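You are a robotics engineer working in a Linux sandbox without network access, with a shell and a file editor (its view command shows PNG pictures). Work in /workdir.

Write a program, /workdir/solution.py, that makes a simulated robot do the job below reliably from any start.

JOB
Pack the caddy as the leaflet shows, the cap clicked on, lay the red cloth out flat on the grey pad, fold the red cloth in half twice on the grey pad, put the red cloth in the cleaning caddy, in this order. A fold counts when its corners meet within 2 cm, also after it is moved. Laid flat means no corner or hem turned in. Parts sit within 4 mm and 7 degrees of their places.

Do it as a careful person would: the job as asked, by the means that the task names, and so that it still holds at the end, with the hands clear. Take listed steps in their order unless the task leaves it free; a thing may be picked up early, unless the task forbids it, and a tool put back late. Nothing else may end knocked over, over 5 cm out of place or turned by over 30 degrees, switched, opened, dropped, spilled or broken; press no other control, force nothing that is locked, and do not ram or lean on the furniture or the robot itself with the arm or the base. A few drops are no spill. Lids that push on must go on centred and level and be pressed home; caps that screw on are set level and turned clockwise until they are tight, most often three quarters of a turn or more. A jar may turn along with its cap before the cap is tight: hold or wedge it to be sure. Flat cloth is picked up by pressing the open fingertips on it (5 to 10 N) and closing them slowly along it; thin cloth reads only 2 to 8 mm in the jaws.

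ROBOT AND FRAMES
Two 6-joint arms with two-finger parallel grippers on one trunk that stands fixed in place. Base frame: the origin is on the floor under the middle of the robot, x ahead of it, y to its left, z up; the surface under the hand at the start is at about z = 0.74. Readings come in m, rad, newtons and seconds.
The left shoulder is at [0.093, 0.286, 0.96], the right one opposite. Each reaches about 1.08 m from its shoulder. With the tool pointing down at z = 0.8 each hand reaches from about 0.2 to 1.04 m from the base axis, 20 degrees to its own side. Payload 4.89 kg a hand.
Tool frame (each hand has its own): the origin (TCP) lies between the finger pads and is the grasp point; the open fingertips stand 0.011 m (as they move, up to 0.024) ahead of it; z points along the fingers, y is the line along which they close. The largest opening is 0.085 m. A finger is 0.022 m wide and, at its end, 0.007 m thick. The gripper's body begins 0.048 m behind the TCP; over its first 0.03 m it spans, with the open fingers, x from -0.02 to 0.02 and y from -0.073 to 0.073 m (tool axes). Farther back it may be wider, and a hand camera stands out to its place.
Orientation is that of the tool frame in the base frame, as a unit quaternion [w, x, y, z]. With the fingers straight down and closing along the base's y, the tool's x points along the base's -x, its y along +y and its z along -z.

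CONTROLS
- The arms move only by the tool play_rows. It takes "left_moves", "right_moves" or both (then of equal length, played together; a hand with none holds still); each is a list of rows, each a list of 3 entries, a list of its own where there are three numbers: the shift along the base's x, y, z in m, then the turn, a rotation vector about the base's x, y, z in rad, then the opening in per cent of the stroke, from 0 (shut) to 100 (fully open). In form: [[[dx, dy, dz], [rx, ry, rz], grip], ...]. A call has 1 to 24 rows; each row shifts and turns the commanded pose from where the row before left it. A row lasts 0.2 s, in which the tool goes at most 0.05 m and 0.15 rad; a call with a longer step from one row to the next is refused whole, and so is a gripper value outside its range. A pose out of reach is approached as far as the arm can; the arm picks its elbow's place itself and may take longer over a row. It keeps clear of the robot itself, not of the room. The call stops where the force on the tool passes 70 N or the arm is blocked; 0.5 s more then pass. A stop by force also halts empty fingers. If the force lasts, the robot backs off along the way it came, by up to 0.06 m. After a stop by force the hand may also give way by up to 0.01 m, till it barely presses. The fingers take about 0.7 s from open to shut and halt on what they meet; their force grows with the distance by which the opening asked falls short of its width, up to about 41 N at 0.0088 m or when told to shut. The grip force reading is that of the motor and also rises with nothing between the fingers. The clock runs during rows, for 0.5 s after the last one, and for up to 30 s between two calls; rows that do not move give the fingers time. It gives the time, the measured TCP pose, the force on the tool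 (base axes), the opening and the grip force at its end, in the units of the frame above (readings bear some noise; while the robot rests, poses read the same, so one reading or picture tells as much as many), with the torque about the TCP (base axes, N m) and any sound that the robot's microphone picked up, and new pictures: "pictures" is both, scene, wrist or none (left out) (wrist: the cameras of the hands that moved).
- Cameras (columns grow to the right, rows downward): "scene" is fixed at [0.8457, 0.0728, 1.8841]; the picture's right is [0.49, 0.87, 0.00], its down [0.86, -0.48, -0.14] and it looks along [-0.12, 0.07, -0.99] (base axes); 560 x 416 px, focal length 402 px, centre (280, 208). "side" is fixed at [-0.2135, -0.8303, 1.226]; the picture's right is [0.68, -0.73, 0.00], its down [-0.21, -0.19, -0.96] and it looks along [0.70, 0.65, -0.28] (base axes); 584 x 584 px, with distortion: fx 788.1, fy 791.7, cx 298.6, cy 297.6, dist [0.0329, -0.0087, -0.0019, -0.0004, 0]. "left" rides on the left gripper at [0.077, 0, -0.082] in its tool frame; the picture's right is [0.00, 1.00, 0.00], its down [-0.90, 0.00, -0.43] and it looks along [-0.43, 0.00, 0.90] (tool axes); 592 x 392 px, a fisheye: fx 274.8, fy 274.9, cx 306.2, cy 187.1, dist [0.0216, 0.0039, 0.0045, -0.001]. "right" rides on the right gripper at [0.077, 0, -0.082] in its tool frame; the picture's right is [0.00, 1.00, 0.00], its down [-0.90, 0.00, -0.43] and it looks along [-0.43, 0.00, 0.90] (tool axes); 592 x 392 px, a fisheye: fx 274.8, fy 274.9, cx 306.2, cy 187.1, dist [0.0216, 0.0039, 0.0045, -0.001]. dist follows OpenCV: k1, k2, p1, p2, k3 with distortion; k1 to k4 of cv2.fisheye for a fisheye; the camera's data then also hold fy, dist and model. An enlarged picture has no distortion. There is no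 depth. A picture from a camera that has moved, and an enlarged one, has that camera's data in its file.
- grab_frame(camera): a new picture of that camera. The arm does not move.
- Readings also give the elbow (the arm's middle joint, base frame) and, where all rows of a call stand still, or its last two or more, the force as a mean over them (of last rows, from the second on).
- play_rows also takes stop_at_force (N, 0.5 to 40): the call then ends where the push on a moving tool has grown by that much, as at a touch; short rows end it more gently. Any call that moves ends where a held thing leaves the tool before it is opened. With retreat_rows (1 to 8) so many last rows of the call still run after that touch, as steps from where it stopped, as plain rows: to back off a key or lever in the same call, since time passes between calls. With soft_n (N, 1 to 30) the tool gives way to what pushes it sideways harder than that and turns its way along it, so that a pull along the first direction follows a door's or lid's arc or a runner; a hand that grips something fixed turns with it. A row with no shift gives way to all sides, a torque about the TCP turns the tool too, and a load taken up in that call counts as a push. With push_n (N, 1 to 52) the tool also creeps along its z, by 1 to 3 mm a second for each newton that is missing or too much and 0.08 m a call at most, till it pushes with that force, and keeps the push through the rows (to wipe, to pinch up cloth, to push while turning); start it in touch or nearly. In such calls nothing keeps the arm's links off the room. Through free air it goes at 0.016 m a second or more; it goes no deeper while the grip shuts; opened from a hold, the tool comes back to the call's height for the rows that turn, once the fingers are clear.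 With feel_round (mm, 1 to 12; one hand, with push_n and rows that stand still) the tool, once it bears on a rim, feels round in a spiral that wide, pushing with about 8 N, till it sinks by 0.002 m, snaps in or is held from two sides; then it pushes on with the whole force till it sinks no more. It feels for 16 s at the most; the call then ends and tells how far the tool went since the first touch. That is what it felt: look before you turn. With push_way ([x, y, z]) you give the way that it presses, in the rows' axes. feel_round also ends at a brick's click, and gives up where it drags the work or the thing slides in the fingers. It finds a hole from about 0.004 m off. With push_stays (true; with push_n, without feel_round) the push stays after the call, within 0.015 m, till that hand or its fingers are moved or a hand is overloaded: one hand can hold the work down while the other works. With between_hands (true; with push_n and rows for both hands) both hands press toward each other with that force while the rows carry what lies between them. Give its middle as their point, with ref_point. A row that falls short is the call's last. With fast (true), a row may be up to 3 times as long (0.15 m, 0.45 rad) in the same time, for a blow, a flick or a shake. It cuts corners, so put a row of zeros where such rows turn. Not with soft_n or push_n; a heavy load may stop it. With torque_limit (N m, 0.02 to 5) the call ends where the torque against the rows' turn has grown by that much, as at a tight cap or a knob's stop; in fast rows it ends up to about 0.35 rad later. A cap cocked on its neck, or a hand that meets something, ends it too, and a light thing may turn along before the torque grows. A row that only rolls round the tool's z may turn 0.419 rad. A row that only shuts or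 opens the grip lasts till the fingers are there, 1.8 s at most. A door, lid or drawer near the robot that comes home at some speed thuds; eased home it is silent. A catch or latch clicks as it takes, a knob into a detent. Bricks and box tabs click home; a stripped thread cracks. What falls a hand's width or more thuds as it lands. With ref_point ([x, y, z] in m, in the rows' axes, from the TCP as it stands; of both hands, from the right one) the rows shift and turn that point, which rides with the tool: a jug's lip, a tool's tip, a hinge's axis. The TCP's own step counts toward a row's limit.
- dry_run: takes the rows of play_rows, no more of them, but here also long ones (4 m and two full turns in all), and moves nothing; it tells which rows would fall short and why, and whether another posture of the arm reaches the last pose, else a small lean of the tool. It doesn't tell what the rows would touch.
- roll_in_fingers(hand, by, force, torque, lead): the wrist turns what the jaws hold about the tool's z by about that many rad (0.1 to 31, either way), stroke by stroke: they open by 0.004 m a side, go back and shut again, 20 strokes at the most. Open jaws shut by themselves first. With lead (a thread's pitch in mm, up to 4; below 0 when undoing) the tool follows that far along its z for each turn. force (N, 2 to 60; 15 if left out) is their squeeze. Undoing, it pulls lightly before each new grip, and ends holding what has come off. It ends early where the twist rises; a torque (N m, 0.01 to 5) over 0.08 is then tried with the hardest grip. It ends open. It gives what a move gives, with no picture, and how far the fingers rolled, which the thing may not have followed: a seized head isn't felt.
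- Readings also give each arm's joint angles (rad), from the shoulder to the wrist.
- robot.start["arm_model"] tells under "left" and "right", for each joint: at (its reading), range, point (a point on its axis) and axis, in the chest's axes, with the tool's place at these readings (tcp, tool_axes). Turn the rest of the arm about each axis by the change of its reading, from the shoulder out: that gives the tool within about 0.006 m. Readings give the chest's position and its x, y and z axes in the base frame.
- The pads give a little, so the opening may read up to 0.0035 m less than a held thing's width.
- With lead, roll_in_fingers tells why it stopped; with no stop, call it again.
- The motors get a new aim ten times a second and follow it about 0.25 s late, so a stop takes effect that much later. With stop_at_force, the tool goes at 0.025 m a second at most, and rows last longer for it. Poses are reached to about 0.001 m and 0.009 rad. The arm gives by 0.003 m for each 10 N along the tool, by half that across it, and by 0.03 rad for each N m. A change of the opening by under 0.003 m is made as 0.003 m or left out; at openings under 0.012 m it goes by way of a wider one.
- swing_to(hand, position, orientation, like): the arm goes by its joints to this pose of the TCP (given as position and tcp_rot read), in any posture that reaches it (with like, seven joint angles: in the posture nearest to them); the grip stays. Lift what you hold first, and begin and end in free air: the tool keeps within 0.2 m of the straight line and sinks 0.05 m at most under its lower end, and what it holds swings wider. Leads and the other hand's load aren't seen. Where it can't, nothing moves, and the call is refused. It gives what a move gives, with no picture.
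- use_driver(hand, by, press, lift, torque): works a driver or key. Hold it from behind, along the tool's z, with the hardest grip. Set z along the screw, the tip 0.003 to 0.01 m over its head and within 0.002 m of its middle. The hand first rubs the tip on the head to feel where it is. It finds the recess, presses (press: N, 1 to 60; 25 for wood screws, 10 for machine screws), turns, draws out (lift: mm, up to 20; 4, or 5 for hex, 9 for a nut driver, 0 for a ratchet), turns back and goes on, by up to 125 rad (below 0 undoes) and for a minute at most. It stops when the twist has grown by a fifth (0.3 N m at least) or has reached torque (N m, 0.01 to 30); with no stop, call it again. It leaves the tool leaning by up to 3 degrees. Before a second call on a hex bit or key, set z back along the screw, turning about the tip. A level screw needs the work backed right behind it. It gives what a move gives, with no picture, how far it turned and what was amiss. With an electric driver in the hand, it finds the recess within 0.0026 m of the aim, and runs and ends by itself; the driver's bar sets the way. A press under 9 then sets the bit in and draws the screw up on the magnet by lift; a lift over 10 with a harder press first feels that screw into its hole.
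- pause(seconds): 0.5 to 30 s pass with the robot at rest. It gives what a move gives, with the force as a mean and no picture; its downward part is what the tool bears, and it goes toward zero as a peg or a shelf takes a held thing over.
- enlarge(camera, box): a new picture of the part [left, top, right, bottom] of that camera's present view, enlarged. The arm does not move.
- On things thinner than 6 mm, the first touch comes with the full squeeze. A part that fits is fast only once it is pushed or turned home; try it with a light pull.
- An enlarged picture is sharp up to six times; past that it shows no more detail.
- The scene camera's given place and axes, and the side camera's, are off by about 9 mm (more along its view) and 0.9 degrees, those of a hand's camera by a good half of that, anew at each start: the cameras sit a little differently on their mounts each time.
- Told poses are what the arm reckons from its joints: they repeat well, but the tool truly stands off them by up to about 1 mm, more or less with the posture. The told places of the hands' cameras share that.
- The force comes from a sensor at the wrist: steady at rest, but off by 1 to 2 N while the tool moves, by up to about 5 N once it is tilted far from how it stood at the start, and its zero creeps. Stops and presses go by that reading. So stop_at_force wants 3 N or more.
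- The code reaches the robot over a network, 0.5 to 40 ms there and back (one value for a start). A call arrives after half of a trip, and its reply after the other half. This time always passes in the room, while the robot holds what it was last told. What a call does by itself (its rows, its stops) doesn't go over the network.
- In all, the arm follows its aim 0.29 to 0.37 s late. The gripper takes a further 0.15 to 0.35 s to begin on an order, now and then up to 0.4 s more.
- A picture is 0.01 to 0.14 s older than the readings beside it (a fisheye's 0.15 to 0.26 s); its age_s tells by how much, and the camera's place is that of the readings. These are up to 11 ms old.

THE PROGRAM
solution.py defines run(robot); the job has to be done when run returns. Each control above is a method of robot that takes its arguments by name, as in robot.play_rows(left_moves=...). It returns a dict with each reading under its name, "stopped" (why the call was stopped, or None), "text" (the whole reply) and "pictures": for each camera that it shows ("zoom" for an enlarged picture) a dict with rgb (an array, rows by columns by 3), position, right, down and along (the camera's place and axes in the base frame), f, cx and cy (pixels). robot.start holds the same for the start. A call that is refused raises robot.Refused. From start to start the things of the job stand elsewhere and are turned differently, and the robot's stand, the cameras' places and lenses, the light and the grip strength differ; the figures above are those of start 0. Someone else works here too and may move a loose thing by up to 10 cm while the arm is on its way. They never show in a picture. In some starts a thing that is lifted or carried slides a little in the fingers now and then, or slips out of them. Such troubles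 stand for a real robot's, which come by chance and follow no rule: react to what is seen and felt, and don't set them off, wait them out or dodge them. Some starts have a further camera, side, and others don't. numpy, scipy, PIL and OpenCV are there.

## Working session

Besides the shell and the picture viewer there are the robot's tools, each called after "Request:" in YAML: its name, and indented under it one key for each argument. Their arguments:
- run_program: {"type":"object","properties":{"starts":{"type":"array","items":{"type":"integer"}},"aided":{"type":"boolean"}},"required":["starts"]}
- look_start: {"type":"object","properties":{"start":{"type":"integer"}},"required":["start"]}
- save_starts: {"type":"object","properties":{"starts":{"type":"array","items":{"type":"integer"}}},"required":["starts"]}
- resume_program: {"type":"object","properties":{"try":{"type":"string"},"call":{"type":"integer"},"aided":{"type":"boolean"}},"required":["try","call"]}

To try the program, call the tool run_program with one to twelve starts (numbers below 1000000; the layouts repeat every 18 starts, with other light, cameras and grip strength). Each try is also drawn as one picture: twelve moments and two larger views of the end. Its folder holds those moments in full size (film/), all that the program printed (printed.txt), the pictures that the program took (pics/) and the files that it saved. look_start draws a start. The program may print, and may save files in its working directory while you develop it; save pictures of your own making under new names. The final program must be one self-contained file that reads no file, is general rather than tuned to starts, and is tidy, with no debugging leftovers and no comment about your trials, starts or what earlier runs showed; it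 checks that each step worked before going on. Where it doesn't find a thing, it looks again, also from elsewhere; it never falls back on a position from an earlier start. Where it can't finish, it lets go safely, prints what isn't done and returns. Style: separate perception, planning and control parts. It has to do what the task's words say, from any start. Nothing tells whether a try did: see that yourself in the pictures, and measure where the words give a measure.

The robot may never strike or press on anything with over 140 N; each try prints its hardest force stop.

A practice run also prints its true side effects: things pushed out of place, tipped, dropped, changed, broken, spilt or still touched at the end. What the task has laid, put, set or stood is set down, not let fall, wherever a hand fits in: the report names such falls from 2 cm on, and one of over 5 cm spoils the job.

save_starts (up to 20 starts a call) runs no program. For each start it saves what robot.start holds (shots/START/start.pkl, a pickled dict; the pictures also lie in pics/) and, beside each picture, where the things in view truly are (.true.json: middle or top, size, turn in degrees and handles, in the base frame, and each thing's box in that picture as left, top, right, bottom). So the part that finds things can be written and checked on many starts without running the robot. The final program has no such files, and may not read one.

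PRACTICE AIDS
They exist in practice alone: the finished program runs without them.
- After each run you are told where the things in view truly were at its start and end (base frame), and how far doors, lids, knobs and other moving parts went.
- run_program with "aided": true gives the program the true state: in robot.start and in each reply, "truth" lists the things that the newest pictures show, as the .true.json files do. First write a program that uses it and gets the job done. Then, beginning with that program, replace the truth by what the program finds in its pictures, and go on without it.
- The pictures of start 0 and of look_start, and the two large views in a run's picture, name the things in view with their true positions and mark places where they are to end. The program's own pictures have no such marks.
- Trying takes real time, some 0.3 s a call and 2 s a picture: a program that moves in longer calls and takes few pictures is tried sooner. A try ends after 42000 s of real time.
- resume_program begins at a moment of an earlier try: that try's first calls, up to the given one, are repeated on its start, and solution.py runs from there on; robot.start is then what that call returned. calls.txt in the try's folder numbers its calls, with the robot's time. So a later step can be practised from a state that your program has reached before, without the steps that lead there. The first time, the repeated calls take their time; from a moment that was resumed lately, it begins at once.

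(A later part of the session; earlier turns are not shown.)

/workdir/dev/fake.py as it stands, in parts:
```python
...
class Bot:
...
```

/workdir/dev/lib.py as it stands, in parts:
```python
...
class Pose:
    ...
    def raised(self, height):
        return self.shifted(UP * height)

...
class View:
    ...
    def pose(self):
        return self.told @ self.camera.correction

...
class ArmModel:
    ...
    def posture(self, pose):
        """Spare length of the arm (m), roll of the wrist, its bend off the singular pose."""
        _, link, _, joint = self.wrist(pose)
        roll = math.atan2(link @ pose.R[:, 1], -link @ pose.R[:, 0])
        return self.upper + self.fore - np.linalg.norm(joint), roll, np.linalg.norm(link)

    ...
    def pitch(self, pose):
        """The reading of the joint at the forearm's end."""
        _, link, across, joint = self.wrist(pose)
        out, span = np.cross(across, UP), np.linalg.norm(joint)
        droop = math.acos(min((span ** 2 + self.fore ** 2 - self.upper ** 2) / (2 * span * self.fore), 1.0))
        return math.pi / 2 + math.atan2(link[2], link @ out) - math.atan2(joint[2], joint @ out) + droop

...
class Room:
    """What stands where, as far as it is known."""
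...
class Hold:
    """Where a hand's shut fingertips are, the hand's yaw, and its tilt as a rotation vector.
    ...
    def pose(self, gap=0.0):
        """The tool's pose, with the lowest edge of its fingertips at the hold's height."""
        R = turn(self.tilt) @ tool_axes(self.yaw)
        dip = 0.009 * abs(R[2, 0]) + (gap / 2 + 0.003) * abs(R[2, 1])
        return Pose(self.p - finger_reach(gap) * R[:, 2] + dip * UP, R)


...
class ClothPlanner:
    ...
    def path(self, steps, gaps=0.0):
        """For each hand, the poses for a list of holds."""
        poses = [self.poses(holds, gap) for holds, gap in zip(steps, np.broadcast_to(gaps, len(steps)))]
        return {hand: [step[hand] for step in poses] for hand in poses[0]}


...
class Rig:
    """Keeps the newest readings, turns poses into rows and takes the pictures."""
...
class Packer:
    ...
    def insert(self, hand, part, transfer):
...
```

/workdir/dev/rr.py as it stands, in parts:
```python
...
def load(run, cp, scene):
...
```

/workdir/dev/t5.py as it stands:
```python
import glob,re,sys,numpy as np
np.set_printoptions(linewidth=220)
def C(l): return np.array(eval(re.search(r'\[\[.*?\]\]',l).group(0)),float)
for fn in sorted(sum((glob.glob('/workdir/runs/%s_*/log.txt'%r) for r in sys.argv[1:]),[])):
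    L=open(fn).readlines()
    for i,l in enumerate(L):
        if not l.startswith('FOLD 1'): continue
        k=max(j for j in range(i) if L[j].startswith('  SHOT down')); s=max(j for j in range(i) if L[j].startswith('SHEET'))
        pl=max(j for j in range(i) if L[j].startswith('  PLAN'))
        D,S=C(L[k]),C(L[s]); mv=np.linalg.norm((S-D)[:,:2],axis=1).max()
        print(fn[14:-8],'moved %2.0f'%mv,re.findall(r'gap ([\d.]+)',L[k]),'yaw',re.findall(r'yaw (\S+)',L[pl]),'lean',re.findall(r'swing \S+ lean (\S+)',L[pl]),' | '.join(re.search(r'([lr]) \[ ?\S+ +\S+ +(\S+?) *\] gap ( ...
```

Request:
run_program:
  starts: [90,91,93,94,95,97,98,101,102,104,105,107]
  aided: true

```text
start 90: the program ran to its end; ended at 738 s after 407 calls; force stops 0; side effects: none; picture: runs/050_start90/film.png
truly, at the start (base frame, m): mister bottle middle [0.941, 0.324, 0.803], turned 94.0 degrees; felt eraser middle [1.09, 0.382, 0.782], turned -89.0 degrees; dusting brush middle [0.65, 0.346, 0.748], turned 19.0 degrees; mister cap middle [0.953, 0.391, 0.756], turned -151.0 degrees; red cloth middle [0.791, 0.266, 0.763], its own corners [[0.757, 0.362, 0.745], [0.829, 0.303, 0.746], [0.745, 0.141, 0.745], [0.738, 0.3, 0.745]], 21% lying open; grey pad top [0.78, 0.015, 0.744], turned -90.0 degrees; cleaning caddy top [0.739, -0.295, 0.746], turned -90.0 degrees
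truly, at the end (base frame, m): mister bottle middle [0.875, -0.227, 0.811], turned 122.0 degrees; felt eraser middle [0.876, -0.298, 0.79], turned 90.0 degrees; dusting brush middle [0.875, -0.367, 0.816], turned 90.0 degrees; mister cap middle [0.875, -0.227, 0.864], turned -134.0 degrees; red cloth middle [0.735, -0.29, 0.75], its own corners [[0.803, -0.357, 0.747], [0.79, -0.368, 0.754], [0.792, -0.369, 0.752], [0.803, -0.363, 0.748]], 26% lying open; grey pad top [0.78, 0.015, 0.744], turned -90.0 degrees; cleaning caddy top [0.739, -0.295, 0.746], turned -90.0 degrees
The job is done.

start 91: the program ran to its end; ended at 701 s after 396 calls; force stops 0; side effects: none; picture: runs/050_start91/film.png
truly, at the start (base frame, m): mister bottle middle [0.873, 0.126, 0.803], turned -28.0 degrees; felt eraser middle [0.895, 0.226, 0.782], turned 117.0 degrees; dusting brush middle [0.643, 0.143, 0.748], turned -9.0 degrees; mister cap middle [1.01, 0.216, 0.756], turned -95.0 degrees; red cloth middle [0.766, 0.156, 0.76], its own corners [[0.742, 0.245, 0.741], [0.815, 0.197, 0.743], [0.712, 0.036, 0.746], [0.723, 0.21, 0.745]], 25% lying open; grey pad top [0.78, -0.135, 0.744], turned -90.0 degrees; cleaning caddy top [0.739, -0.445, 0.746], turned -90.0 degrees; cleaning caddy middle [0.77, -0.445, 0.761], turned -90.0 degrees
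truly, at the end (base frame, m): mister bottle middle [0.876, -0.376, 0.811], turned 11.0 degrees; felt eraser middle [0.875, -0.447, 0.79], turned 90.0 degrees; dusting brush middle [0.875, -0.516, 0.816], turned 90.0 degrees; mister cap middle [0.876, -0.376, 0.864], turned 137.0 degrees; red cloth middle [0.744, -0.446, 0.75], its own corners [[0.678, -0.519, 0.747], [0.682, -0.523, 0.754], [0.686, -0.525, 0.752], [0.679, -0.52, 0.749]], 26% lying open; grey pad top [0.78, -0.135, 0.744], turned -90.0 degrees; cleaning caddy top [0.739, -0.445, 0.746], turned -90.0 degrees
The job is done.

start 93: the program ran to its end; ended at 480 s after 295 calls; force stops 0; side effects: none; picture: runs/050_start93/film.png
truly, at the start (base frame, m): mister bottle middle [0.936, 0.342, 0.803], turned -80.0 degrees; felt eraser middle [0.865, 0.233, 0.782], turned -20.0 degrees; dusting brush middle [0.635, 0.234, 0.748], turned 0.0 degrees; mister cap middle [0.938, 0.273, 0.756], turned 91.0 degrees; red cloth middle [0.752, 0.245, 0.761], its own corners [[0.73, 0.343, 0.741], [0.803, 0.286, 0.745], [0.703, 0.123, 0.745], [0.709, 0.281, 0.741]], 24% lying open; grey pad top [0.78, -0.035, 0.744], turned -90.0 degrees; cleaning caddy top [0.739, -0.345, 0.746], turned -90.0 degrees
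truly, at the end (base frame, m): mister bottle middle [0.874, -0.277, 0.811], turned 171.0 degrees; felt eraser middle [0.876, -0.349, 0.79], turned -90.0 degrees; dusting brush middle [0.874, -0.417, 0.816], turned 90.0 degrees; mister cap middle [0.874, -0.277, 0.864], turned 117.0 degrees; red cloth middle [0.719, 0.014, 0.754], its own corners [[0.825, 0.132, 0.745], [0.833, -0.041, 0.748], [0.668, -0.077, 0.747], [0.607, 0.128, 0.745]], 56% lying open; grey pad top [0.78, -0.035, 0.744], turned -90.0 degrees; cleaning caddy top [0.738, -0.345, 0.746], turned -90.0 degrees; caddy leaflet middle [1.129, 0.042, 0.873], turned -77.0 degrees
Trying again, as stopped in row 10 (left hand): the held thing left the tool; the commanded pose is now the measured one.
Trying again, as the fingers do not hold the felt eraser.
Trying again, as the left hand cannot reach along its path.
Starting afresh with the cloth, as the left hand cannot reach along its path.
Starting afresh with the cloth, as the left hand cannot reach along its path.
Starting afresh with the cloth, as the left hand cannot reach along its path.
Starting afresh with the cloth, as the left hand cannot reach along its path.
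Starting afresh with the cloth, as the left hand cannot reach along its path.
Starting afresh with the cloth, as the left hand cannot reach along its path.
Starting afresh with the cloth, as the left hand cannot reach along its path.
Starting afresh with the cloth, as the left hand cannot reach along its path.
Giving up, as the cloth does not come out right.
While letting go: the left hand cannot reach along its path.
While letting go: no free way for the hand.
Not done: lay the cloth flat, fold it once, fold it again, put it in the caddy.

start 94: the program ran to its end; ended at 2259 s after 1038 calls; force stops 0; side effects: cd cloth is still touched; picture: runs/050_start94/film.png
truly, at the start (base frame, m): mister bottle middle [0.999, 0.258, 0.803], turned 115.0 degrees; felt eraser middle [0.88, 0.371, 0.782], turned 124.0 degrees; dusting brush middle [0.647, 0.316, 0.748], turned 2.0 degrees; mister cap middle [0.874, 0.462, 0.756], turned 97.0 degrees; red cloth middle [0.792, 0.27, 0.763], its own corners [[0.771, 0.365, 0.745], [0.838, 0.308, 0.743], [0.728, 0.152, 0.745], [0.765, 0.315, 0.785]], 16% lying open; grey pad top [0.78, 0.015, 0.744], turned -90.0 degrees; cleaning caddy top [0.739, -0.295, 0.746], turned -90.0 degrees; cleaning caddy middle [0.77, -0.295, 0.761], turned -90.0 degrees
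truly, at the end (base frame, m): mister bottle middle [0.874, -0.226, 0.811], turned 168.0 degrees; felt eraser middle [0.875, -0.298, 0.79], turned -90.0 degrees; dusting brush middle [0.875, -0.367, 0.816], turned 90.0 degrees; mister cap middle [0.874, -0.226, 0.864], turned 124.0 degrees; red cloth middle [0.683, 0.028, 0.753], its own corners [[0.619, 0.139, 0.745], [0.588, -0.082, 0.751], [0.79, -0.082, 0.763], [0.775, 0.121, 0.774]], 55% lying open; grey pad top [0.78, 0.015, 0.744], turned -90.0 degrees; cleaning caddy top [0.738, -0.295, 0.746], turned -90.0 degrees; caddy leaflet middle [1.129, -0.036, 0.873], turned -84.0 degrees; cleaning caddy middle [0.77, -0.295, 0.761], turned -90.0 degrees
Trying again, as stopped in row 15 (left hand): the held thing left the tool; the commanded pose is now the measured one.
Trying again, as stopped in row 4 (right hand): the held thing left the tool; the commanded pose is now the measured one.
Not done: lay the cloth flat, fold it once, fold it again, put it in the caddy.

start 95: the program ran to its end; ended at 686 s after 386 calls; force stops 0; side effects: none; picture: runs/050_start95/film.png
truly, at the start (base frame, m): mister bottle middle [0.967, 0.272, 0.803], turned -65.0 degrees; felt eraser middle [0.939, 0.184, 0.782], turned 85.0 degrees; dusting brush middle [0.707, 0.253, 0.748], turned -3.0 degrees; mister cap middle [0.895, 0.136, 0.756], turned 79.0 degrees; red cloth middle [0.798, 0.196, 0.758], its own corners [[0.782, 0.296, 0.741], [0.85, 0.235, 0.748], [0.751, 0.074, 0.745], [0.76, 0.241, 0.743]], 24% lying open; grey pad top [0.83, -0.085, 0.744], turned -90.0 degrees; cleaning caddy top [0.789, -0.395, 0.746], turned -90.0 degrees
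truly, at the end (base frame, m): mister bottle middle [0.926, -0.327, 0.811], turned -153.0 degrees; felt eraser middle [0.926, -0.397, 0.79], turned -90.0 degrees; dusting brush middle [0.925, -0.467, 0.816], turned 90.0 degrees; mister cap middle [0.926, -0.327, 0.864], turned 124.0 degrees; red cloth middle [0.791, -0.395, 0.753], its own corners [[0.732, -0.47, 0.747], [0.729, -0.472, 0.756], [0.729, -0.476, 0.755], [0.735, -0.469, 0.751]], 24% lying open; grey pad top [0.83, -0.085, 0.744], turned -90.0 degrees; cleaning caddy top [0.789, -0.395, 0.746], turned -90.0 degrees
The job is done.

start 97: the program ran to its end; ended at 928 s after 511 calls; force stops 0; side effects: none; picture: runs/050_start97/film.png
truly, at the start (base frame, m): mister bottle middle [0.86, 0.266, 0.803], turned 30.0 degrees; felt eraser middle [0.989, 0.389, 0.782], turned -93.0 degrees; dusting brush middle [0.661, 0.312, 0.748], turned 9.0 degrees; mister cap middle [0.877, 0.404, 0.756], turned 154.0 degrees; red cloth middle [0.764, 0.298, 0.761], its own corners [[0.737, 0.383, 0.741], [0.808, 0.341, 0.748], [0.71, 0.19, 0.746], [0.729, 0.348, 0.743]], 23% lying open; grey pad top [0.78, 0.015, 0.744], turned -90.0 degrees; cleaning caddy top [0.739, -0.295, 0.746], turned -90.0 degrees; cleaning caddy middle [0.77, -0.295, 0.761], turned -90.0 degrees
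truly, at the end (base frame, m): mister bottle middle [0.875, -0.228, 0.811], turned 78.0 degrees; felt eraser middle [0.875, -0.298, 0.79], turned -90.0 degrees; dusting brush middle [0.876, -0.367, 0.816], turned 90.0 degrees; mister cap middle [0.875, -0.228, 0.864], turned -60.0 degrees; red cloth middle [0.741, -0.296, 0.751], its own corners [[0.8, -0.371, 0.751], [0.806, -0.374, 0.75], [0.807, -0.37, 0.748], [0.795, -0.37, 0.753]], 26% lying open; grey pad top [0.78, 0.015, 0.744], turned -90.0 degrees; cleaning caddy top [0.739, -0.295, 0.746], turned -90.0 degrees
Trying again, as stopped in row 12 (left hand): the held thing left the tool; the commanded pose is now the measured one.
Trying again, as the mister cap does not go into its place.
Trying again, as stopped in row 21 (right hand): the held thing left the tool; the commanded pose is now the measured one.
Trying again, as the felt eraser does not go into its place.
Trying again, as the fingers do not hold the dusting brush.
The job is done.

start 98: the program ran to its end; ended at 755 s after 419 calls; force stops 0; side effects: none; picture: runs/050_start98/film.png
truly, at the start (base frame, m): mister bottle middle [0.982, 0.238, 0.803], turned -127.0 degrees; felt eraser middle [0.891, 0.192, 0.782], turned -32.0 degrees; dusting brush middle [0.643, 0.287, 0.748], turned 11.0 degrees; mister cap middle [0.912, 0.309, 0.756], turned -84.0 degrees; red cloth middle [0.76, 0.238, 0.76], its own corners [[0.737, 0.321, 0.741], [0.808, 0.281, 0.748], [0.702, 0.123, 0.745], [0.725, 0.29, 0.743]], 25% lying open; grey pad top [0.78, -0.035, 0.744], turned -90.0 degrees; cleaning caddy top [0.739, -0.345, 0.746], turned -90.0 degrees; cleaning caddy middle [0.77, -0.345, 0.761], turned -90.0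 degrees
truly, at the end (base frame, m): mister bottle middle [0.876, -0.276, 0.811], turned -134.0 degrees; felt eraser middle [0.876, -0.348, 0.79], turned 90.0 degrees; dusting brush middle [0.875, -0.416, 0.816], turned 90.0 degrees; mister cap middle [0.876, -0.276, 0.864], turned -46.0 degrees; red cloth middle [0.735, -0.348, 0.754], its own corners [[0.681, -0.421, 0.747], [0.68, -0.42, 0.748], [0.665, -0.398, 0.755], [0.674, -0.418, 0.762]], 22% lying open; grey pad top [0.78, -0.035, 0.744], turned -90.0 degrees; cleaning caddy top [0.739, -0.345, 0.746], turned -90.0 degrees
Trying again, as stopped in row 12 (left hand): the held thing left the tool; the commanded pose is now the measured one.
The job is done.

start 101: the program ran to its end; ended at 702 s after 383 calls; force stops 0; side effects: none; picture: runs/050_start101/film.png
truly, at the start (base frame, m): mister bottle middle [0.923, 0.381, 0.803], turned -102.0 degrees; felt eraser middle [0.848, 0.353, 0.782], turned -20.0 degrees; dusting brush middle [0.648, 0.343, 0.748], turned 10.0 degrees; mister cap middle [0.951, 0.454, 0.756], turned 2.0 degrees; red cloth middle [0.761, 0.42, 0.761], its own corners [[0.736, 0.497, 0.741], [0.81, 0.466, 0.748], [0.704, 0.312, 0.741], [0.726, 0.472, 0.756]], 24% lying open; grey pad top [0.78, 0.065, 0.744], turned -90.0 degrees; cleaning caddy top [0.739, -0.245, 0.746], turned -90.0 degrees; cleaning caddy middle [0.77, -0.245, 0.761], turned -90.0 degrees
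truly, at the end (base frame, m): mister bottle middle [0.875, -0.178, 0.811], turned -66.0 degrees; felt eraser middle [0.874, -0.249, 0.79], turned -90.0 degrees; dusting brush middle [0.875, -0.318, 0.816], turned 90.0 degrees; mister cap middle [0.875, -0.178, 0.864], turned 14.0 degrees; red cloth middle [0.739, -0.251, 0.751], its own corners [[0.803, -0.325, 0.754], [0.802, -0.324, 0.747], [0.806, -0.324, 0.751], [0.799, -0.326, 0.751]], 26% lying open; grey pad top [0.78, 0.065, 0.744], turned -90.0 degrees; cleaning caddy top [0.739, -0.245, 0.746], turned -90.0 degrees
The job is done.

start 102: the program ran to its end; ended at 2387 s after 1119 calls; force stops 0; side effects: cd cloth is still touched; picture: runs/050_start102/film.png
truly, at the start (base frame, m): mister bottle middle [0.935, 0.408, 0.803], turned 85.0 degrees; felt eraser middle [0.944, 0.192, 0.782], turned -40.0 degrees; dusting brush middle [0.67, 0.219, 0.748], turned -2.0 degrees; mister cap middle [0.855, 0.239, 0.756], turned 142.0 degrees; red cloth middle [0.763, 0.275, 0.763], its own corners [[0.725, 0.362, 0.741], [0.812, 0.322, 0.746], [0.712, 0.166, 0.741], [0.714, 0.314, 0.741]], 21% lying open; grey pad top [0.78, -0.035, 0.744], turned -90.0 degrees; cleaning caddy top [0.739, -0.345, 0.746], turned -90.0 degrees; cleaning caddy middle [0.77, -0.345, 0.761], turned -90.0 degrees
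truly, at the end (base frame, m): mister bottle middle [0.876, -0.276, 0.811], turned -9.0 degrees; felt eraser middle [0.875, -0.348, 0.79], turned -90.0 degrees; dusting brush middle [0.876, -0.417, 0.816], turned 90.0 degrees; mister cap middle [0.876, -0.276, 0.864], turned -177.0 degrees; red cloth middle [0.697, 0.03, 0.749], its own corners [[0.655, 0.109, 0.766], [0.656, 0.115, 0.768], [0.648, 0.115, 0.745], [0.647, 0.112, 0.746]], 26% lying open; grey pad top [0.78, -0.035, 0.744], turned -90.0 degrees; cleaning caddy top [0.739, -0.345, 0.746], turned -90.0 degrees; caddy leaflet middle [1.145, -0.018, 0.873], turned -92.0 degrees; cleaning caddy middle [0.77, -0.345, 0.761], turned -90.0 degrees
Starting afresh with the cloth, as the fingers did not catch all plies.
Not done: fold it again, put it in the caddy.

start 104: the program ran to its end; ended at 823 s after 445 calls; force stops 0; side effects: none; picture: runs/050_start104/film.png
truly, at the start (base frame, m): mister bottle middle [0.966, 0.336, 0.803], turned -56.0 degrees; felt eraser middle [0.881, 0.32, 0.782], turned 16.0 degrees; dusting brush middle [0.67, 0.315, 0.748], turned -1.0 degrees; mister cap middle [0.853, 0.474, 0.756], turned -134.0 degrees; red cloth middle [0.77, 0.326, 0.76], its own corners [[0.752, 0.408, 0.741], [0.825, 0.367, 0.744], [0.707, 0.207, 0.745], [0.738, 0.363, 0.744]], 21% lying open; grey pad top [0.78, 0.065, 0.744], turned -90.0 degrees; cleaning caddy top [0.739, -0.245, 0.746], turned -90.0 degrees; cleaning caddy middle [0.77, -0.245, 0.761], turned -90.0 degrees
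truly, at the end (base frame, m): mister bottle middle [0.874, -0.177, 0.811], turned -39.0 degrees; felt eraser middle [0.875, -0.249, 0.79], turned -90.0 degrees; dusting brush middle [0.875, -0.317, 0.816], turned 90.0 degrees; mister cap middle [0.874, -0.177, 0.864], turned -90.0 degrees; red cloth middle [0.735, -0.249, 0.751], its own corners [[0.796, -0.323, 0.756], [0.805, -0.32, 0.757], [0.806, -0.318, 0.747], [0.796, -0.32, 0.758]], 26% lying open; grey pad top [0.78, 0.065, 0.744], turned -90.0 degrees; cleaning caddy top [0.738, -0.245, 0.746], turned -90.0 degrees
The job is done.

start 105: the program ran to its end; ended at 1174 s after 632 calls; force stops 0; side effects: none; picture: runs/050_start105/film.png
truly, at the start (base frame, m): mister bottle middle [0.899, 0.187, 0.803], turned -171.0 degrees; felt eraser middle [0.865, 0.321, 0.782], turned 153.0 degrees; dusting brush middle [0.67, 0.141, 0.748], turned -2.0 degrees; mister cap middle [0.928, 0.096, 0.756], turned 155.0 degrees; red cloth middle [0.785, 0.144, 0.76], its own corners [[0.76, 0.228, 0.741], [0.833, 0.201, 0.749], [0.728, 0.027, 0.745], [0.72, 0.173, 0.742]], 22% lying open; grey pad top [0.78, -0.135, 0.744], turned -90.0 degrees; cleaning caddy top [0.739, -0.445, 0.746], turned -90.0 degrees
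truly, at the end (base frame, m): mister bottle middle [0.875, -0.377, 0.811], turned -180.0 degrees; felt eraser middle [0.875, -0.449, 0.79], turned 90.0 degrees; dusting brush middle [0.874, -0.517, 0.816], turned 91.0 degrees; mister cap middle [0.875, -0.377, 0.864], turned -145.0 degrees; red cloth middle [0.733, -0.436, 0.753], its own corners [[0.688, -0.513, 0.747], [0.68, -0.517, 0.762], [0.695, -0.517, 0.762], [0.682, -0.511, 0.758]], 25% lying open; grey pad top [0.78, -0.135, 0.744], turned -90.0 degrees; cleaning caddy top [0.739, -0.445, 0.746], turned -90.0 degrees
Trying again, as the caddy is not where it was seen.
Trying again, as no free way for the hand.
The job is done.

start 107: the program ran to its end; ended at 827 s after 459 calls; force stops 0; side effects: none; picture: runs/050_start107/film.png
truly, at the start (base frame, m): mister bottle middle [0.934, 0.249, 0.803], turned 88.0 degrees; felt eraser middle [0.935, 0.324, 0.782], turned 151.0 degrees; dusting brush middle [0.71, 0.229, 0.748], turned -12.0 degrees; mister cap middle [1.045, 0.284, 0.756], turned 84.0 degrees; red cloth middle [0.838, 0.253, 0.76], its own corners [[0.816, 0.359, 0.744], [0.872, 0.284, 0.748], [0.784, 0.141, 0.745], [0.799, 0.302, 0.755]], 22% lying open; grey pad top [0.83, -0.035, 0.744], turned -90.0 degrees; cleaning caddy top [0.789, -0.345, 0.746], turned -90.0 degrees; cleaning caddy middle [0.82, -0.345, 0.761], turned -90.0 degrees
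truly, at the end (base frame, m): mister bottle middle [0.926, -0.276, 0.811], turned -26.0 degrees; felt eraser middle [0.926, -0.348, 0.79], turned -90.0 degrees; dusting brush middle [0.926, -0.417, 0.816], turned 90.0 degrees; mister cap middle [0.926, -0.276, 0.864], turned -9.0 degrees; red cloth middle [0.79, -0.346, 0.751], its own corners [[0.726, -0.422, 0.749], [0.725, -0.418, 0.755], [0.725, -0.417, 0.747], [0.725, -0.417, 0.749]], 26% lying open; grey pad top [0.83, -0.035, 0.744], turned -90.0 degrees; cleaning caddy top [0.788, -0.345, 0.746], turned -90.0 degrees
The job is done.
```

```bash
cd /workdir/dev; python3 t3.py 050; python3 t5.py 050; for n in 93 94 98 102 105; do echo == $n; grep -E "CHECKPOINT|TROUBLE|GIVING|FOLD|STOWED|SMOOTH|jut" ../runs/050_start$n/log.txt | cut -c1-200; done
```

```text
050_start101 flatz [1 6 5 1] | down L4 [-23 -22] L3 [-26  -9] | clamp L4-L3 [-3  5 -1] gaps ['2.2', '2.2'] | f2 L4 [-6 -2  1] L3 [-8  6  0] | end 2d 7 3d 7
050_start102 flatz [11  6  2 10] | down L4 [-20 -10] L3 [-28  -1] | clamp L4-L3 [ 6 -5 -1] gaps ['2.4', '2.4'] | f2 L4 [-4 -1  6] L3 [-11  -4  -2]
050_start102 flatz [7 1 1 1] | down L4 [-23 -18] L3 [-21 -13] | clamp L4-L3 [-3  0 -1] gaps ['2.4', '2.4']
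050_start104 flatz [ 7 14  1  1] | down L4 [-24 -18] L3 [-24 -16] | clamp L4-L3 [ 0  0 -1] gaps ['2.9', '2.5'] | f2 L4 [-3  4  0] L3 [-5  6 -1] | end 2d 11 3d 15
050_start105 flatz [10  9  1  2] | down L4 [-17 -26] L3 [-20 -16] | clamp L4-L3 [-3  3 -1] gaps ['2.3', '2.3'] | f2 L4 [-8  5  6] L3 [-8 -1  3] | end 2d 15 3d 17
050_start107 flatz [ 1  1 12  1] | down L4 [-20 -15] L3 [-27  -1] | clamp L4-L3 [ 3 -4 -1] gaps ['2.5', '2.5'] | f2 L4 [-3  1  5] L3 [-7 -1 -2] | end 2d 5 3d 8
050_start90 flatz [6 1 1 5] | down L4 [-16 -22] L3 [-22 -11] | clamp L4-L3 [0 0 0] gaps ['2.9', '2.3'] | f2 L4 [-7  5  7] L3 [-9  8  5] | end 2d 17 3d 18
050_start91 flatz [4 1 1 1] | down L4 [-23 -21] L3 [-26 -16] | clamp L4-L3 [ 1  1 -1] gaps ['2.2', '3.0'] | f2 L4 [-6 -1  4] L3 [-8 -4  1] | end 2d 10 3d 11
050_start95 flatz [1 9 4 1] | down L4 [-21 -22] L3 [-24 -13] | clamp L4-L3 [ 1  1 -1] gaps ['2.7', '2.4'] | f2 L4 [-5  7  5] L3 [-5  7  3] | end 2d 9 3d 10
050_start97 flatz [1 1 1 1] | down L4 [-25 -17] L3 [-25 -16] | clamp L4-L3 [ 2 -3 -1] gaps ['2.3', '2.3'] | f2 L4 [1 7 4] L3 [0 5 2] | end 2d 12 3d 13
050_start98 flatz [1 1 3 1] | down L4 [-23 -21] L3 [-26 -10] | clamp L4-L3 [-2  2 -1] gaps ['2.7', '2.4'] | f2 L4 [ 1  1 11] L3 [2 0 9] | end 2d 28 3d 29
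050_start101 moved  1 ['2.2', '3.0'] yaw ['-1.56', '1.59'] lean ['0.00', '0.00'] r 0.7788 45.1 [ 1.1  0.8 -0.4] | r 0.7727 45.1 [ 0.3 -0.1  0.3] | r 0.8135 45.1 [ 0.7  0.4 -0.2]
050_start102 moved  1 ['2.4', '2.4'] yaw ['1.55', '1.55'] lean ['0.00', '0.00'] l 0.7792 44.9 [-2.   2.4 -0.6] | l 0.7748 44.9 [-1.6  1.3 -1. ] | l 0.815 44.9 [-1.4  1.3 -0.3]
050_start102 moved  1 ['2.4', '2.4'] yaw ['1.56', '1.56'] lean ['0.00', '0.00'] l 0.7798 44.9 [-1.3  1.2 -1. ] | l 0.7749 44.9 [-0.7  1.4 -0.7] | l 0.8158 44.9 [-0.7  1.2 -0.8]
050_start104 moved  0 ['2.9', '2.9'] yaw ['-1.58', '1.56'] lean ['0.00', '0.00'] r 0.7789 45.2 [0.6 1.5 0.3] | r 0.7741 45.2 [0.5 0.3 0.6] | r 0.8118 45.2 [0.5 0.8 0.5]
050_start105 moved  1 ['2.3', '2.3'] yaw ['1.58', '1.58'] lean ['0.00', '0.00'] l 0.7768 44.7 [ 0.   0.7 -0.1] | l 0.771 44.7 [-0.1  0.3  0.2] | l 0.8101 44.5 [0.4 0.3 0.1]
050_start107 moved  1 ['2.5', '2.5'] yaw ['1.57', '1.57'] lean ['0.00', '0.00'] l 0.7762 45.0 [-0.7 -0.2 -0.9] | l 0.7718 45.0 [-1.4  0.2  0.1] | l 0.809 44.3 [-0.7  0.4  0. ]
050_start90 moved  0 ['2.9', '2.3'] yaw ['-1.57', '1.57'] lean ['0.00', '0.00'] r 0.7806 44.7 [ 1.7 -0.9  1. ] | r 0.7755 44.7 [ 0.2 -1.5  0.1] | r 0.8138 44.7 [ 0.8 -0.7  1. ]
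050_start91 moved  0 ['3.0', '3.0'] yaw ['1.58', '1.58'] lean ['0.00', '0.00'] l 0.7767 45.5 [-0.6 -0.9  0.1] | l 0.7708 45.5 [-0.7 -0.5  0.3] | l 0.8098 45.5 [-0.1  0.1  0.7]
050_start95 moved  1 ['2.4', '2.4'] yaw ['1.57', '1.57'] lean ['0.00', '0.00'] l 0.7753 45.6 [-0.1  0.5  0.3] | l 0.7683 45.6 [-0.7  0.6  0.2] | l 0.8095 45.6 [0.1 0.4 0.1]
050_start97 moved  1 ['2.3', '2.3'] yaw ['-1.56', '1.58'] lean ['0.00', '0.00'] r 0.7797 45.2 [ 0.8 -0.7 -0.1] | r 0.7747 45.2 [ 0.8 -0.8  0.5] | r 0.8141 45.2 [ 1.  -1.   0.4]
050_start98 moved  0 ['2.7', '2.4'] yaw ['1.57', '1.57'] lean ['0.00', '0.00'] l 0.7793 44.8 [-0.4  0.8  0.1] | l 0.7743 44.8 [-0.6  0.8 -0.4] | l 0.8147 44.8 [-1.1  0.9  0.2]
== 93
CHECKPOINT begin t 74.5 pics 12 real 68
CHECKPOINT bottle t 152.7 pics 27 real 164
CHECKPOINT cap t 224.0 pics 40 real 238
TROUBLE stopped in row 10 (left hand): the held thing left the tool; the commanded pose is now the measured one
TROUBLE the fingers do not hold the felt eraser
CHECKPOINT eraser t 352.5 pics 67 real 365
CHECKPOINT brush t 397.3 pics 77 real 422
TROUBLE the left hand cannot reach along its path
TROUBLE afresh the left hand cannot reach along its path
TROUBLE afresh the left hand cannot reach along its path
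TROUBLE afresh the left hand cannot reach along its path
TROUBLE afresh the left hand cannot reach along its path
TROUBLE afresh the left hand cannot reach along its path
TROUBLE afresh the left hand cannot reach along its path
TROUBLE afresh the left hand cannot reach along its path
TROUBLE afresh the left hand cannot reach along its path
GIVING UP the cloth does not come out right
== 94
CHECKPOINT begin t 77.7 pics 12 real 71
TROUBLE stopped in row 15 (left hand): the held thing left the tool; the commanded pose is now the measured one
CHECKPOINT bottle t 151.3 pics 29 real 159
CHECKPOINT cap t 223.5 pics 42 real 234
CHECKPOINT eraser t 301.0 pics 53 real 313
TROUBLE stopped in row 4 (right hand): the held thing left the tool; the commanded pose is now the measured one
CHECKPOINT brush t 375.1 pics 69 real 391
== 98
CHECKPOINT begin t 74.0 pics 12 real 70
TROUBLE stopped in row 12 (left hand): the held thing left the tool; the commanded pose is now the measured one
CHECKPOINT bottle t 150.6 pics 30 real 164
CHECKPOINT cap t 221.3 pics 43 real 239
CHECKPOINT eraser t 305.7 pics 54 real 328
CHECKPOINT brush t 353.6 pics 64 real 381
CHECKPOINT flat t 594.2 pics 85 real 1086
FOLD 1 pairs 01 2 12 295 23 12 30 294 02 296 13 293
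CHECKPOINT fold1 t 649.0 pics 86 real 1290
FOLD 2 pairs 01 1 12 9 23 2 30 12 02 10 13 11
CHECKPOINT fold2 t 691.1 pics 92 real 1493
  jut 0.02690886843485618 skew -0.2839468702504355
STOWED pairs 01 2 12 28 23 23 30 17 02 29 13 15
CHECKPOINT stowed t 755.1 pics 101 real 1673
== 102
CHECKPOINT begin t 75.3 pics 12 real 74
CHECKPOINT bottle t 150.8 pics 26 real 168
CHECKPOINT cap t 221.4 pics 39 real 256
CHECKPOINT eraser t 300.0 pics 50 real 337
CHECKPOINT brush t 345.4 pics 60 real 389
CHECKPOINT flat t 614.5 pics 82 real 1587
FOLD 1 pairs 01 18 12 286 23 13 30 292 02 296 13 283
CHECKPOINT fold1 t 662.5 pics 83 real 1743
FOLD 2 pairs 01 15 12 19 23 11 30 12 02 7 13 22
CHECKPOINT fold2 t 705.0 pics 89 real 1899
  jut 0.020560750826498886 skew -1.3774631033753362
TROUBLE afresh the fingers did not catch all plies
  SMOOTH right [ 0.921  -0.1797  0.7466] [0.0159 0.0076 0.0156 0.0063]
  SMOOTH right [ 0.6284 -0.1829  0.7466] [0.0049 0.0146 0.0014 0.0157]
CHECKPOINT flat t 2308.2 pics 209 real 8570
FOLD 1 pairs 01 5 12 294 23 8 30 287 02 294 13 287
CHECKPOINT fold1 t 2359.2 pics 210 real 8789
== 105
CHECKPOINT begin t 71.0 pics 11 real 70
TROUBLE the caddy is not where it was seen
TROUBLE no free way for the hand
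CHECKPOINT bottle t 195.9 pics 46 real 222
CHECKPOINT cap t 265.9 pics 60 real 294
CHECKPOINT eraser t 340.6 pics 71 real 376
CHECKPOINT brush t 382.6 pics 81 real 422
  SMOOTH left [0.6264 0.0163 0.7455] [0.0107 0.006  0.0125 0.0063]
CHECKPOINT flat t 1015.5 pics 130 real 2977
FOLD 1 pairs 01 291 12 9 23 291 30 13 02 290 13 292
CHECKPOINT fold1 t 1069.6 pics 131 real 3223
FOLD 2 pairs 01 19 12 7 23 9 30 11 02 16 13 11
CHECKPOINT fold2 t 1110.8 pics 137 real 3425
  jut 0.018480038352452904 skew -6.635455459788221
STOWED pairs 01 17 12 15 23 15 30 13 02 17 13 7
CHECKPOINT stowed t 1174.0 pics 146 real 3654
```

```bash
cd /workdir/dev; tail -60 ../runs/050_start93/log.txt | cut -c1-330
```

```text
  lowered False 26.3
    t389.8 6 {'stop_at_force': 12.0} r [ 0.8509 -0.4175  0.8574] gap 38.0 gf 42 F [ 4.4 -0.2  7. ]  
    t391.4 10 {'stop_at_force': 8.0} r [ 0.8516 -0.4173  0.8562] gap 38.0 gf 42 F [ 3.1  0.2 -0.4] STOP stopped in row 5 (right hand): the force on the tool changed by as much as was asked; the commanded pose now lies on the row's lin 
  down 9.0
    t392.6 1  r [ 0.8504 -0.4175  0.8563] gap 51.5 gf 0 F [ 0.3 -0.3 -0.4]  
    t394.1 4  r [ 0.7936 -0.4177  0.8977] gap 51.5 gf 0 F [ 1.6 -1.  -1.2]  
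    t396.2 7  r [ 0.8223 -0.4121  0.9422] gap 85.1 gf 0 F [ 0.4  0.1 -0.3]  
  caddy 0.7 err [-1.6 -0.2 -0.2] yaw 0.2/-90.0
  seated dusting brush [np.float64(0.52), np.float64(0.26), np.float64(0.28)] [-1.8876 -0.1845  0.8717] 0.044 err [-2.2  0.   0.2] tilt 1.8/0
CHECKPOINT brush t 397.3 pics 77 real 422
    t400.4 11  r [ 0.4506 -0.5003  1.0496] gap 85.1 gf 0 F [-0.3  0.3 -0.7]  
  caddy fits [np.float64(0.83), np.float64(0.56)]
overview caddy err [-0.7 -1.9 -0.1] yaw 0.0/-90.0 heap (array([0.7393, 0.2283, 0.7696]), array([0.1175, 0.0511, 0.03  ]))
SHEET 1  area 0.226 true 0.23 [[730, 344, 741], [803, 286, 745], [703, 123, 745], [709, 281, 741]] hems ['214/144', '123/101'] t401 real 428
  QUAD [[751, 75], [818, 292], [749, 367], [660, 183]] len [227. 102. 205. 141.] blunt [29. 23. 14. 26.] ragged 33
  PLAN cost 0.6 way [-1. -0. -0.]  l [0.731 0.233 0.742] yaw 4.19 lean 0.27 draw 13 -> [0.638 0.053 0.746] swing -0.13 lean 0.27 r [0.742 0.148 0.742] yaw -3.89 lean 0.09 draw -13 -> [ 0.639 -0.033  0.746] swing -0.13 lean 0.09
    t408.1 25  r [0.7214 0.1123 0.8145] gap 42.3 gf 0 F [-0.3 -0.3 -0.7]  
    t409.2 25  r [0.7329 0.1371 0.8044] gap 42.3 gf 0 F [ 0.3 -0.1 -0.1]  
    t413.9 20  l [0.7236 0.243  0.8056] gap 42.1 gf 0 F [-0.2  0.3  0.1]  
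    t416.0 4 {'stop_at_force': 5.0} l [0.7222 0.244  0.7707] gap 42.1 gf 0 F [-0.9  0.3  0.1]  
    t417.9 6 {'push_n': 7.0} l [0.7229 0.2437 0.7665] gap 42.3 gf 1 F [-1.3  0.1  6.6]  
  press left F 6.6 off 35 z 0.7457
    t420.0 4 {'stop_at_force': 5.0} r [0.7345 0.137  0.7703] gap 42.3 gf 0 F [0.  0.6 0.1]  
    t421.9 6 {'push_n': 7.0} r [0.7344 0.137  0.7688] gap 42.8 gf 1 F [-0.9  0.5  7.3]  
  press right F 7.3 off 37 z 0.7474
    t425.1 13  l [0.7334 0.2382 0.768 ] gap 2.1 gf 9 F [-1.6  1.3  6.4] r [0.7437 0.1469 0.7707] gap 2.8 gf 9 F [-1.3 -0.5  7.6]  
    t426.6 4  l [0.7335 0.2376 0.7832] gap 2.1 gf 8 F [-0.4  0.2 -0.4] r [0.7438 0.1467 0.7849] gap 2.3 gf 7 F [-0.7 -0.2 -0.2]  
  PINCHED ['l gap 2.1 gf 8', 'r gap 2.3 gf 7']
    t431.5 21  l [0.9376 0.0558 1.1039] gap 2.1 gf 8 F [ 0.7  0.  -0.3] r [ 0.9384 -0.035   1.104 ] gap 2.3 gf 7 F [ 0.8 -0.3 -1.3]  
    t438.1 68 {'stop_at_force': 3.0} l [0.9403 0.1028 1.1044] gap 2.1 gf 8 F [ 0.1 -2.3 -0.6] r [ 0.939  -0.083   1.1059] gap 2.3 gf 8 F [ 1.   1.2 -0.7] STOP stopped in row 23 (right hand): the force on the tool changed by as much as was asked; the commanded pose now lies on the row's li 
  HUNG span 0.178 l gap 2.1 gf 8 corner3 in tool [ 20. -17.  29.] r gap 2.3 gf 8 corner2 in tool [-3.  2. 23.] [array([ 0.1, -2.3, -0.6]), array([ 1. ,  1.2, -0.7])]
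    t443.7 24  l [0.6417 0.1045 0.7844] gap 2.1 gf 8 F [-0.2  0.2  0.3] r [ 0.6397 -0.0799  0.7819] gap 2.3 gf 8 F [ 0.1  0.7 -0.1]  
  extent [np.float64(0.213), np.float64(0.097), 0.0] False
SHEET 3  area 0.375 true 0.52 [[824, 128, 745], [833, -41, 749], [662, -72, 745], [636, 120, 745]] hems ['112/82', '59/52'] t445 real 617
  QUAD [[825, -46], [858, 116], [618, 138], [631, -138]] len [166. 241. 277. 215.] blunt [ 1. 17.  0.  0.] ragged 14
    t446.2 3 {'stop_at_force': 8.0} l [0.6427 0.1045 0.7728] gap 2.1 gf 8 F [0.1 0.6 3.9] r [ 0.6403 -0.0798  0.7715] gap 2.8 gf 8 F [-1.1  0.5  4. ]  
    t448.5 8  l [0.6314 0.1106 0.7695] gap 42.3 gf 0 F [ 0.6 -1.4  2.3] r [ 0.6298 -0.0886  0.769 ] gap 42.8 gf 1 F [0.8 1.4 3. ]  
    t449.4 1  l [0.6313 0.1109 0.8095] gap 42.3 gf 0 F [ 0.1  0.6 -0.6] r [ 0.6287 -0.0893  0.8078] gap 42.3 gf 0 F [-0.1 -0.1 -0.6]  
    t454.3 21  r [ 0.4508 -0.5011  1.0489] gap 42.3 gf 0 F [-0.3  0.1  0.2]  
    t459.4 22  l [0.4514 0.5001 1.0509] gap 42.3 gf 0 F [-0.1 -0.3 -1.1]  
  caddy fits [np.float64(0.81), np.float64(0.81)]
overview caddy err [-0.7 -1.8 -0. ] yaw 0.0/-90.0 heap (array([0.7377, 0.0213, 0.7696]), array([0.1216, 0.1259, 0.03  ]))
SHEET 4  area 0.558 true 0.56 [[825, 132, 745], [833, -41, 748], [668, -77, 747], [607, 128, 745]] hems ['175/136', '171/94', '114/81'] t460 real 651
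  QUAD [[832, -43], [853, 124], [595, 150], [637, -133]] len [168. 260. 286. 215.] blunt [ 1. 16.  0. 27.] ragged 19
  PLAN cost 0.8 way [-1. -0. -0.]  l [0.732 0.105 0.746] yaw 3.03 lean 0.00 draw 3 -> [0.626 0.074 0.746] swing 1.56 lean 0.18 r [0.633 0.101 0.746] yaw 0.27 lean 0.45 draw -5 -> [ 0.629 -0.025  0.746] swing 1.56 lean 0.18
    t467.1 30  l [0.6738 0.185  0.8563] gap 42.3 gf 0 F [-0.2  0.9 -0.5]  
    t469.1 30  l [0.7298 0.1064 0.8076] gap 42.3 gf 0 F [-0.3  0.9  0. ]  
    t473.6 18  r [0.6214 0.1045 0.8101] gap 42.3 gf 0 F [ 0.5  0.  -0.2]  
    t475.7 4 {'stop_at_force': 5.0} l [0.7319 0.1084 0.7732] gap 42.3 gf 0 F [-0.1  0.3 -0.2]  
TROUBLE the left hand cannot reach along its path
TROUBLE afresh the left hand cannot reach along its path
TROUBLE afresh the left hand cannot reach along its path
TROUBLE afresh the left hand cannot reach along its path
TROUBLE afresh the left hand cannot reach along its path
TROUBLE afresh the left hand cannot reach along its path
TROUBLE afresh the left hand cannot reach along its path
TROUBLE afresh the left hand cannot reach along its path
TROUBLE afresh the left hand cannot reach along its path
GIVING UP the cloth does not come out right
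    t480.0 18  r [ 0.4509 -0.5004  1.0488] gap 42.3 gf 0 F [-0.5  0.   0.4]  
```

```bash
cd /workdir/dev; cat src/50_kin.py; tail -12 ../runs/050_start93/calls.txt | cut -c1-400
```

```text
# ======================================================================================
# Planning: what the arms reach and what they would touch
# ======================================================================================

def finger_reach(gap):
    """How far the fingertips stand ahead of the TCP at this opening."""
    return 0.024 - 0.013 * (min(gap, STROKE) / STROKE) ** 2.4


@functools.lru_cache(maxsize=64)
def hand_balls(gap):
    """Balls (x, y, z, radius) that fill the gripper and its camera, in tool axes."""
    tip, side = finger_reach(gap), gap / 2
    balls = [(0.0, 0.0, z, 0.041) for z in (-0.095, -0.13, -0.17, -0.21, -0.25)]
    balls += [(0.084, 0.0, -0.095, 0.024), (0.055, 0.0, -0.11, 0.014), (-0.04, 0.0, -0.085, 0.02),
              (0.0, 0.0, -0.068, 0.022)]
    for y in (1, -1):
        for x in (0.006, -0.006):
            balls += [(x, y * (side + 0.004), tip - back, 0.005) for back in (0.005, 0.014)]
        balls += [(0.0, y * (side + 0.007), tip - 0.03, 0.012),
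                  (0.0, y * (side + 0.014), tip - 0.05, 0.017),
                  (0.0, y * (0.034 + side * 0.5), -0.055, 0.02),
                  (0.0, y * 0.048, -0.08, 0.022)]
    return np.array(balls)


def placed_balls(tool, gap):
    balls = hand_balls(round(gap, 3))
    return np.column_stack([tool.apply(balls[:, :3]), balls[:, 3]])


def ball_gap(a, b):
    """The least free distance between two sets of balls."""
    if not len(a) or not len(b):
        return 1.0
    return float((cdist(a[:, :3], b[:, :3]) - a[:, 3:] - b[:, 3]).min())


class ArmModel:
    """Closed-form posture of one arm for a tool pose, with the elbow up."""

    def __init__(self, model, chest):
        point, axis = np.array(model["point"]), np.array(model["axis"])
        across = unit(axis[1])
        in_plane = np.eye(3) - np.outer(across, across)
        self.base = chest + point[0]
        self.offset = (point[5] - point[0]) @ across
        self.upper = np.linalg.norm(in_plane @ (point[3] - point[1]))
        self.fore = np.linalg.norm(in_plane @ (point[4] - point[3]))
        self.link = abs((point[6] - point[5]) @ unit(axis[5]))
        self.hand = abs((np.array(model["tcp"]) - point[5]) @ unit(axis[6]))
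        self.pitch_limit, self.roll_limit = model["range"][4][1], model["range"][6][1]

    def wrist(self, pose):
        """The wrist's place, its link's direction, the axis across the arm, the forearm's end."""
        ax, ay, az = pose.R[:, 2]
        wrist = pose.p - self.hand * pose.R[:, 2] - self.base
        radius = max(math.hypot(wrist[0], wrist[1]), abs(self.offset) + 1e-3)
        swing = bearing(wrist) - math.asin(self.offset / radius)
        cx, cy = -math.sin(swing), math.cos(swing)
        link = np.array([-az * cy, az * cx, ax * cy - ay * cx])
        across = np.array([cx, cy, 0.0])
        return wrist, link, across, wrist - self.link * unit(link) - self.offset * across

    def posture(self, pose):
        """Spare length of the arm (m), roll of the wrist, its bend off the singular pose."""
        _, link, _, joint = self.wrist(pose)
        roll = math.atan2(link @ pose.R[:, 1], -link @ pose.R[:, 0])
        return self.upper + self.fore - np.linalg.norm(joint), roll, np.linalg.norm(link)

    def roll(self, pose):
        return self.posture(pose)[1]

    def pitch(self, pose):
        """The reading of the joint at the forearm's end."""
        _, link, across, joint = self.wrist(pose)
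        out, span = np.cross(across, UP), np.linalg.norm(joint)
        droop = math.acos(min((span ** 2 + self.fore ** 2 - self.upper ** 2) / (2 * span * self.fore), 1.0))
        return math.pi / 2 + math.atan2(link[2], link @ out) - math.atan2(joint[2], joint @ out) + droop

    def reaches(self, pose, spare=0.012):
        left, roll, bend = self.posture(pose)
        return (spare < left < 0.55 and abs(roll) < self.roll_limit - 0.05 and bend > 0.35
                and (left < 0.1 or self.pitch(pose) < self.pitch_limit - 2 * spare))

    def balls(self, pose, gap):
        """Balls that fill the hand, the wrist and the arm."""
        wrist, link, across, joint = self.wrist(pose)
        link = unit(link)
        span = min(np.linalg.norm(joint), self.upper + self.fore - 1e-6)
        along = (span ** 2 + self.upper ** 2 - self.fore ** 2) / (2 * span)
        elbow = unit(joint) * along + np.cross(unit(joint), across) * math.sqrt(
            max(self.upper ** 2 - along ** 2, 0.0))
        inward = self.offset * across
        bend = wrist - self.link * link
        links = ((wrist, bend - 0.02 * link, 0.042, 4), (bend, joint - 0.15 * inward, 0.042, 5),
                 (joint, elbow, 0.045, 9), (elbow, elbow + inward * 1.1, 0.062, 4),
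                 (elbow + inward, inward, 0.06, 7))
        parts = [np.column_stack([np.linspace(a, b, n) + self.base, np.full(n, r)])
                 for a, b, r, n in links]
        return np.vstack([placed_balls(pose, gap)] + parts)

    def rolled(self, point, along, roll):
        """The pose at this point, with the fingers along this direction and the wrist at this roll."""
        link = unit(self.wrist(Pose(point, np.column_stack([along] * 3)))[1])
        x = -math.cos(roll) * link - math.sin(roll) * np.cross(along, link)
        return Pose(point, np.column_stack([x, np.cross(along, x), along]))

    def drawn_in(self, pose, least=0.0):
        """The pose, shifted toward the arm's base by that much or as far as it takes to reach it."""
        spare, roll, _ = self.posture(pose)
        if spare > 0.006 and not least:
            return pose
        inward = unit(at_height(self.base - pose.p, 0.0))
        for shift in np.arange(least, 0.5, 0.01):
            near = self.rolled(pose.p + shift * inward, pose.R[:, 2], roll)
            if self.posture(near)[0] > 0.006:
                break
        return near

    def outward(self, point):
        """The heading in which the hand points when the arm stretches to this point."""
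        away = np.asarray(point)[:2] - self.base[:2]
        return bearing(away) - 0.5 * math.asin(self.offset / np.linalg.norm(away))
284 449.4 s play_rows
285 454.3 s play_rows
286 459.4 s play_rows
287 460.4 s pause
288 460.4 s grab_frame
289 460.9 s enlarge
290 461.0 s enlarge
291 467.1 s play_rows
292 469.1 s play_rows
293 473.6 s play_rows
294 475.7 s play_rows
295 480.0 s play_rows
```

```bash
cd /workdir/dev; cat > /tmp/c.py <<'E'
import sys; sys.path.insert(0,'/workdir/dev'); sys.argv=sys.argv[:1]
from fake import *
import numpy as np
np.set_printoptions(precision=4,suppress=True,linewidth=200)
n=3
bot=Bot(pickle.load(open(f'/workdir/shots/{n}/start.pkl','rb'))); rig=s.Rig(bot,s.Room()); A=rig.arms['left']
print(A.roll_limit,A.pitch_limit)
for yaw in (3.0,3.02,3.03,3.04):
    h=s.Hold([0.732,0.108,0.746],yaw); print(yaw,A.posture(h.pose(0.042)),A.pitch(h.pose(0.042)),A.posture(h.pose(0.042).raised(0.04)))
E
python3 /tmp/c.py; grep -n "roll_limit\|reaches(" src/*.py
```

```text
3.05433 4.76475
3.0 (np.float64(0.1864747726729512), 3.030292753567252, np.float64(1.0)) 2.215102284021879 (np.float64(0.18206993562974338), 3.030292753567252, np.float64(1.0))
3.02 (np.float64(0.1864747726729512), 3.010292753567252, np.float64(1.0)) 2.215102284021879 (np.float64(0.18206993562974338), 3.010292753567252, np.float64(1.0))
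3.03 (np.float64(0.1864747726729512), 3.000292753567252, np.float64(0.9999999999999996)) 2.2151022840218797 (np.float64(0.1820699356297435), 3.000292753567252, np.float64(0.9999999999999996))
3.04 (np.float64(0.1864747726729512), 2.990292753567252, np.float64(1.0)) 2.215102284021879 (np.float64(0.18206993562974338), 2.990292753567252, np.float64(1.0))
src/50_kin.py:52:        self.pitch_limit, self.roll_limit = model["range"][4][1], model["range"][6][1]
src/50_kin.py:81:    def reaches(self, pose, spare=0.012):
src/50_kin.py:83:        return (spare < left < 0.55 and abs(roll) < self.roll_limit - 0.05 and bend > 0.35
src/55_room.py:98:            if not arm.reaches(b, 0.003) or clearance(a.toward(b, 0.5)) < min(need, 0.012) - 0.002:
src/55_room.py:125:            if arm.reaches(pose, 0.02) and boxes.gap(arm.balls(pose, STROKE)) > 0.035:
src/57_grasps.py:53:        if tool.R[2, 2] > -0.3 or abs(tool.R[2, 1]) > (0.14 if self.part.round else 0.35) or not arm.reaches(tool):
src/57_grasps.py:56:        if abs(roll) > arm.roll_limit - 0.25:
src/57_grasps.py:60:        if ground < 0.0015 or not (arm.reaches(backed_off(tool, STAND_OFF), 0.008)
src/57_grasps.py:61:                                   and arm.reaches(tool.raised(0.072), 0.006)):
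src/57_grasps.py:156:            if all(arm.reaches(q, 0.006) and hard.gap(arm.balls(q, 0.0)) > 0.0 for q in stages):
src/60_holds.py:218:            if arm.reaches(shut, 0.012) and arm.reaches(wide.raised(PINCH_HOVER), 0.008):
src/60_holds.py:246:                if abs(roll) < arm.roll_limit - 0.3:
src/60_holds.py:381:            if all(arm.reaches(hold.shifted(-back * way - 0.006 * UP).pose(), 0.006) for back in (0.0, CLAMP_RUN)):
src/60_holds.py:465:            if self.arms[hand].reaches(start[hand].pose(SHOVE_GAP)) and self.allows(start, SHOVE_GAP):
src/60_holds.py:500:                poses[hand] = next((pose for pose in leaning if arm.reaches(pose, 0.005)), None)
src/70_ctl.py:59:            if not all(self.arms[hand].reaches(pose, 0.001) for pose in path):
```

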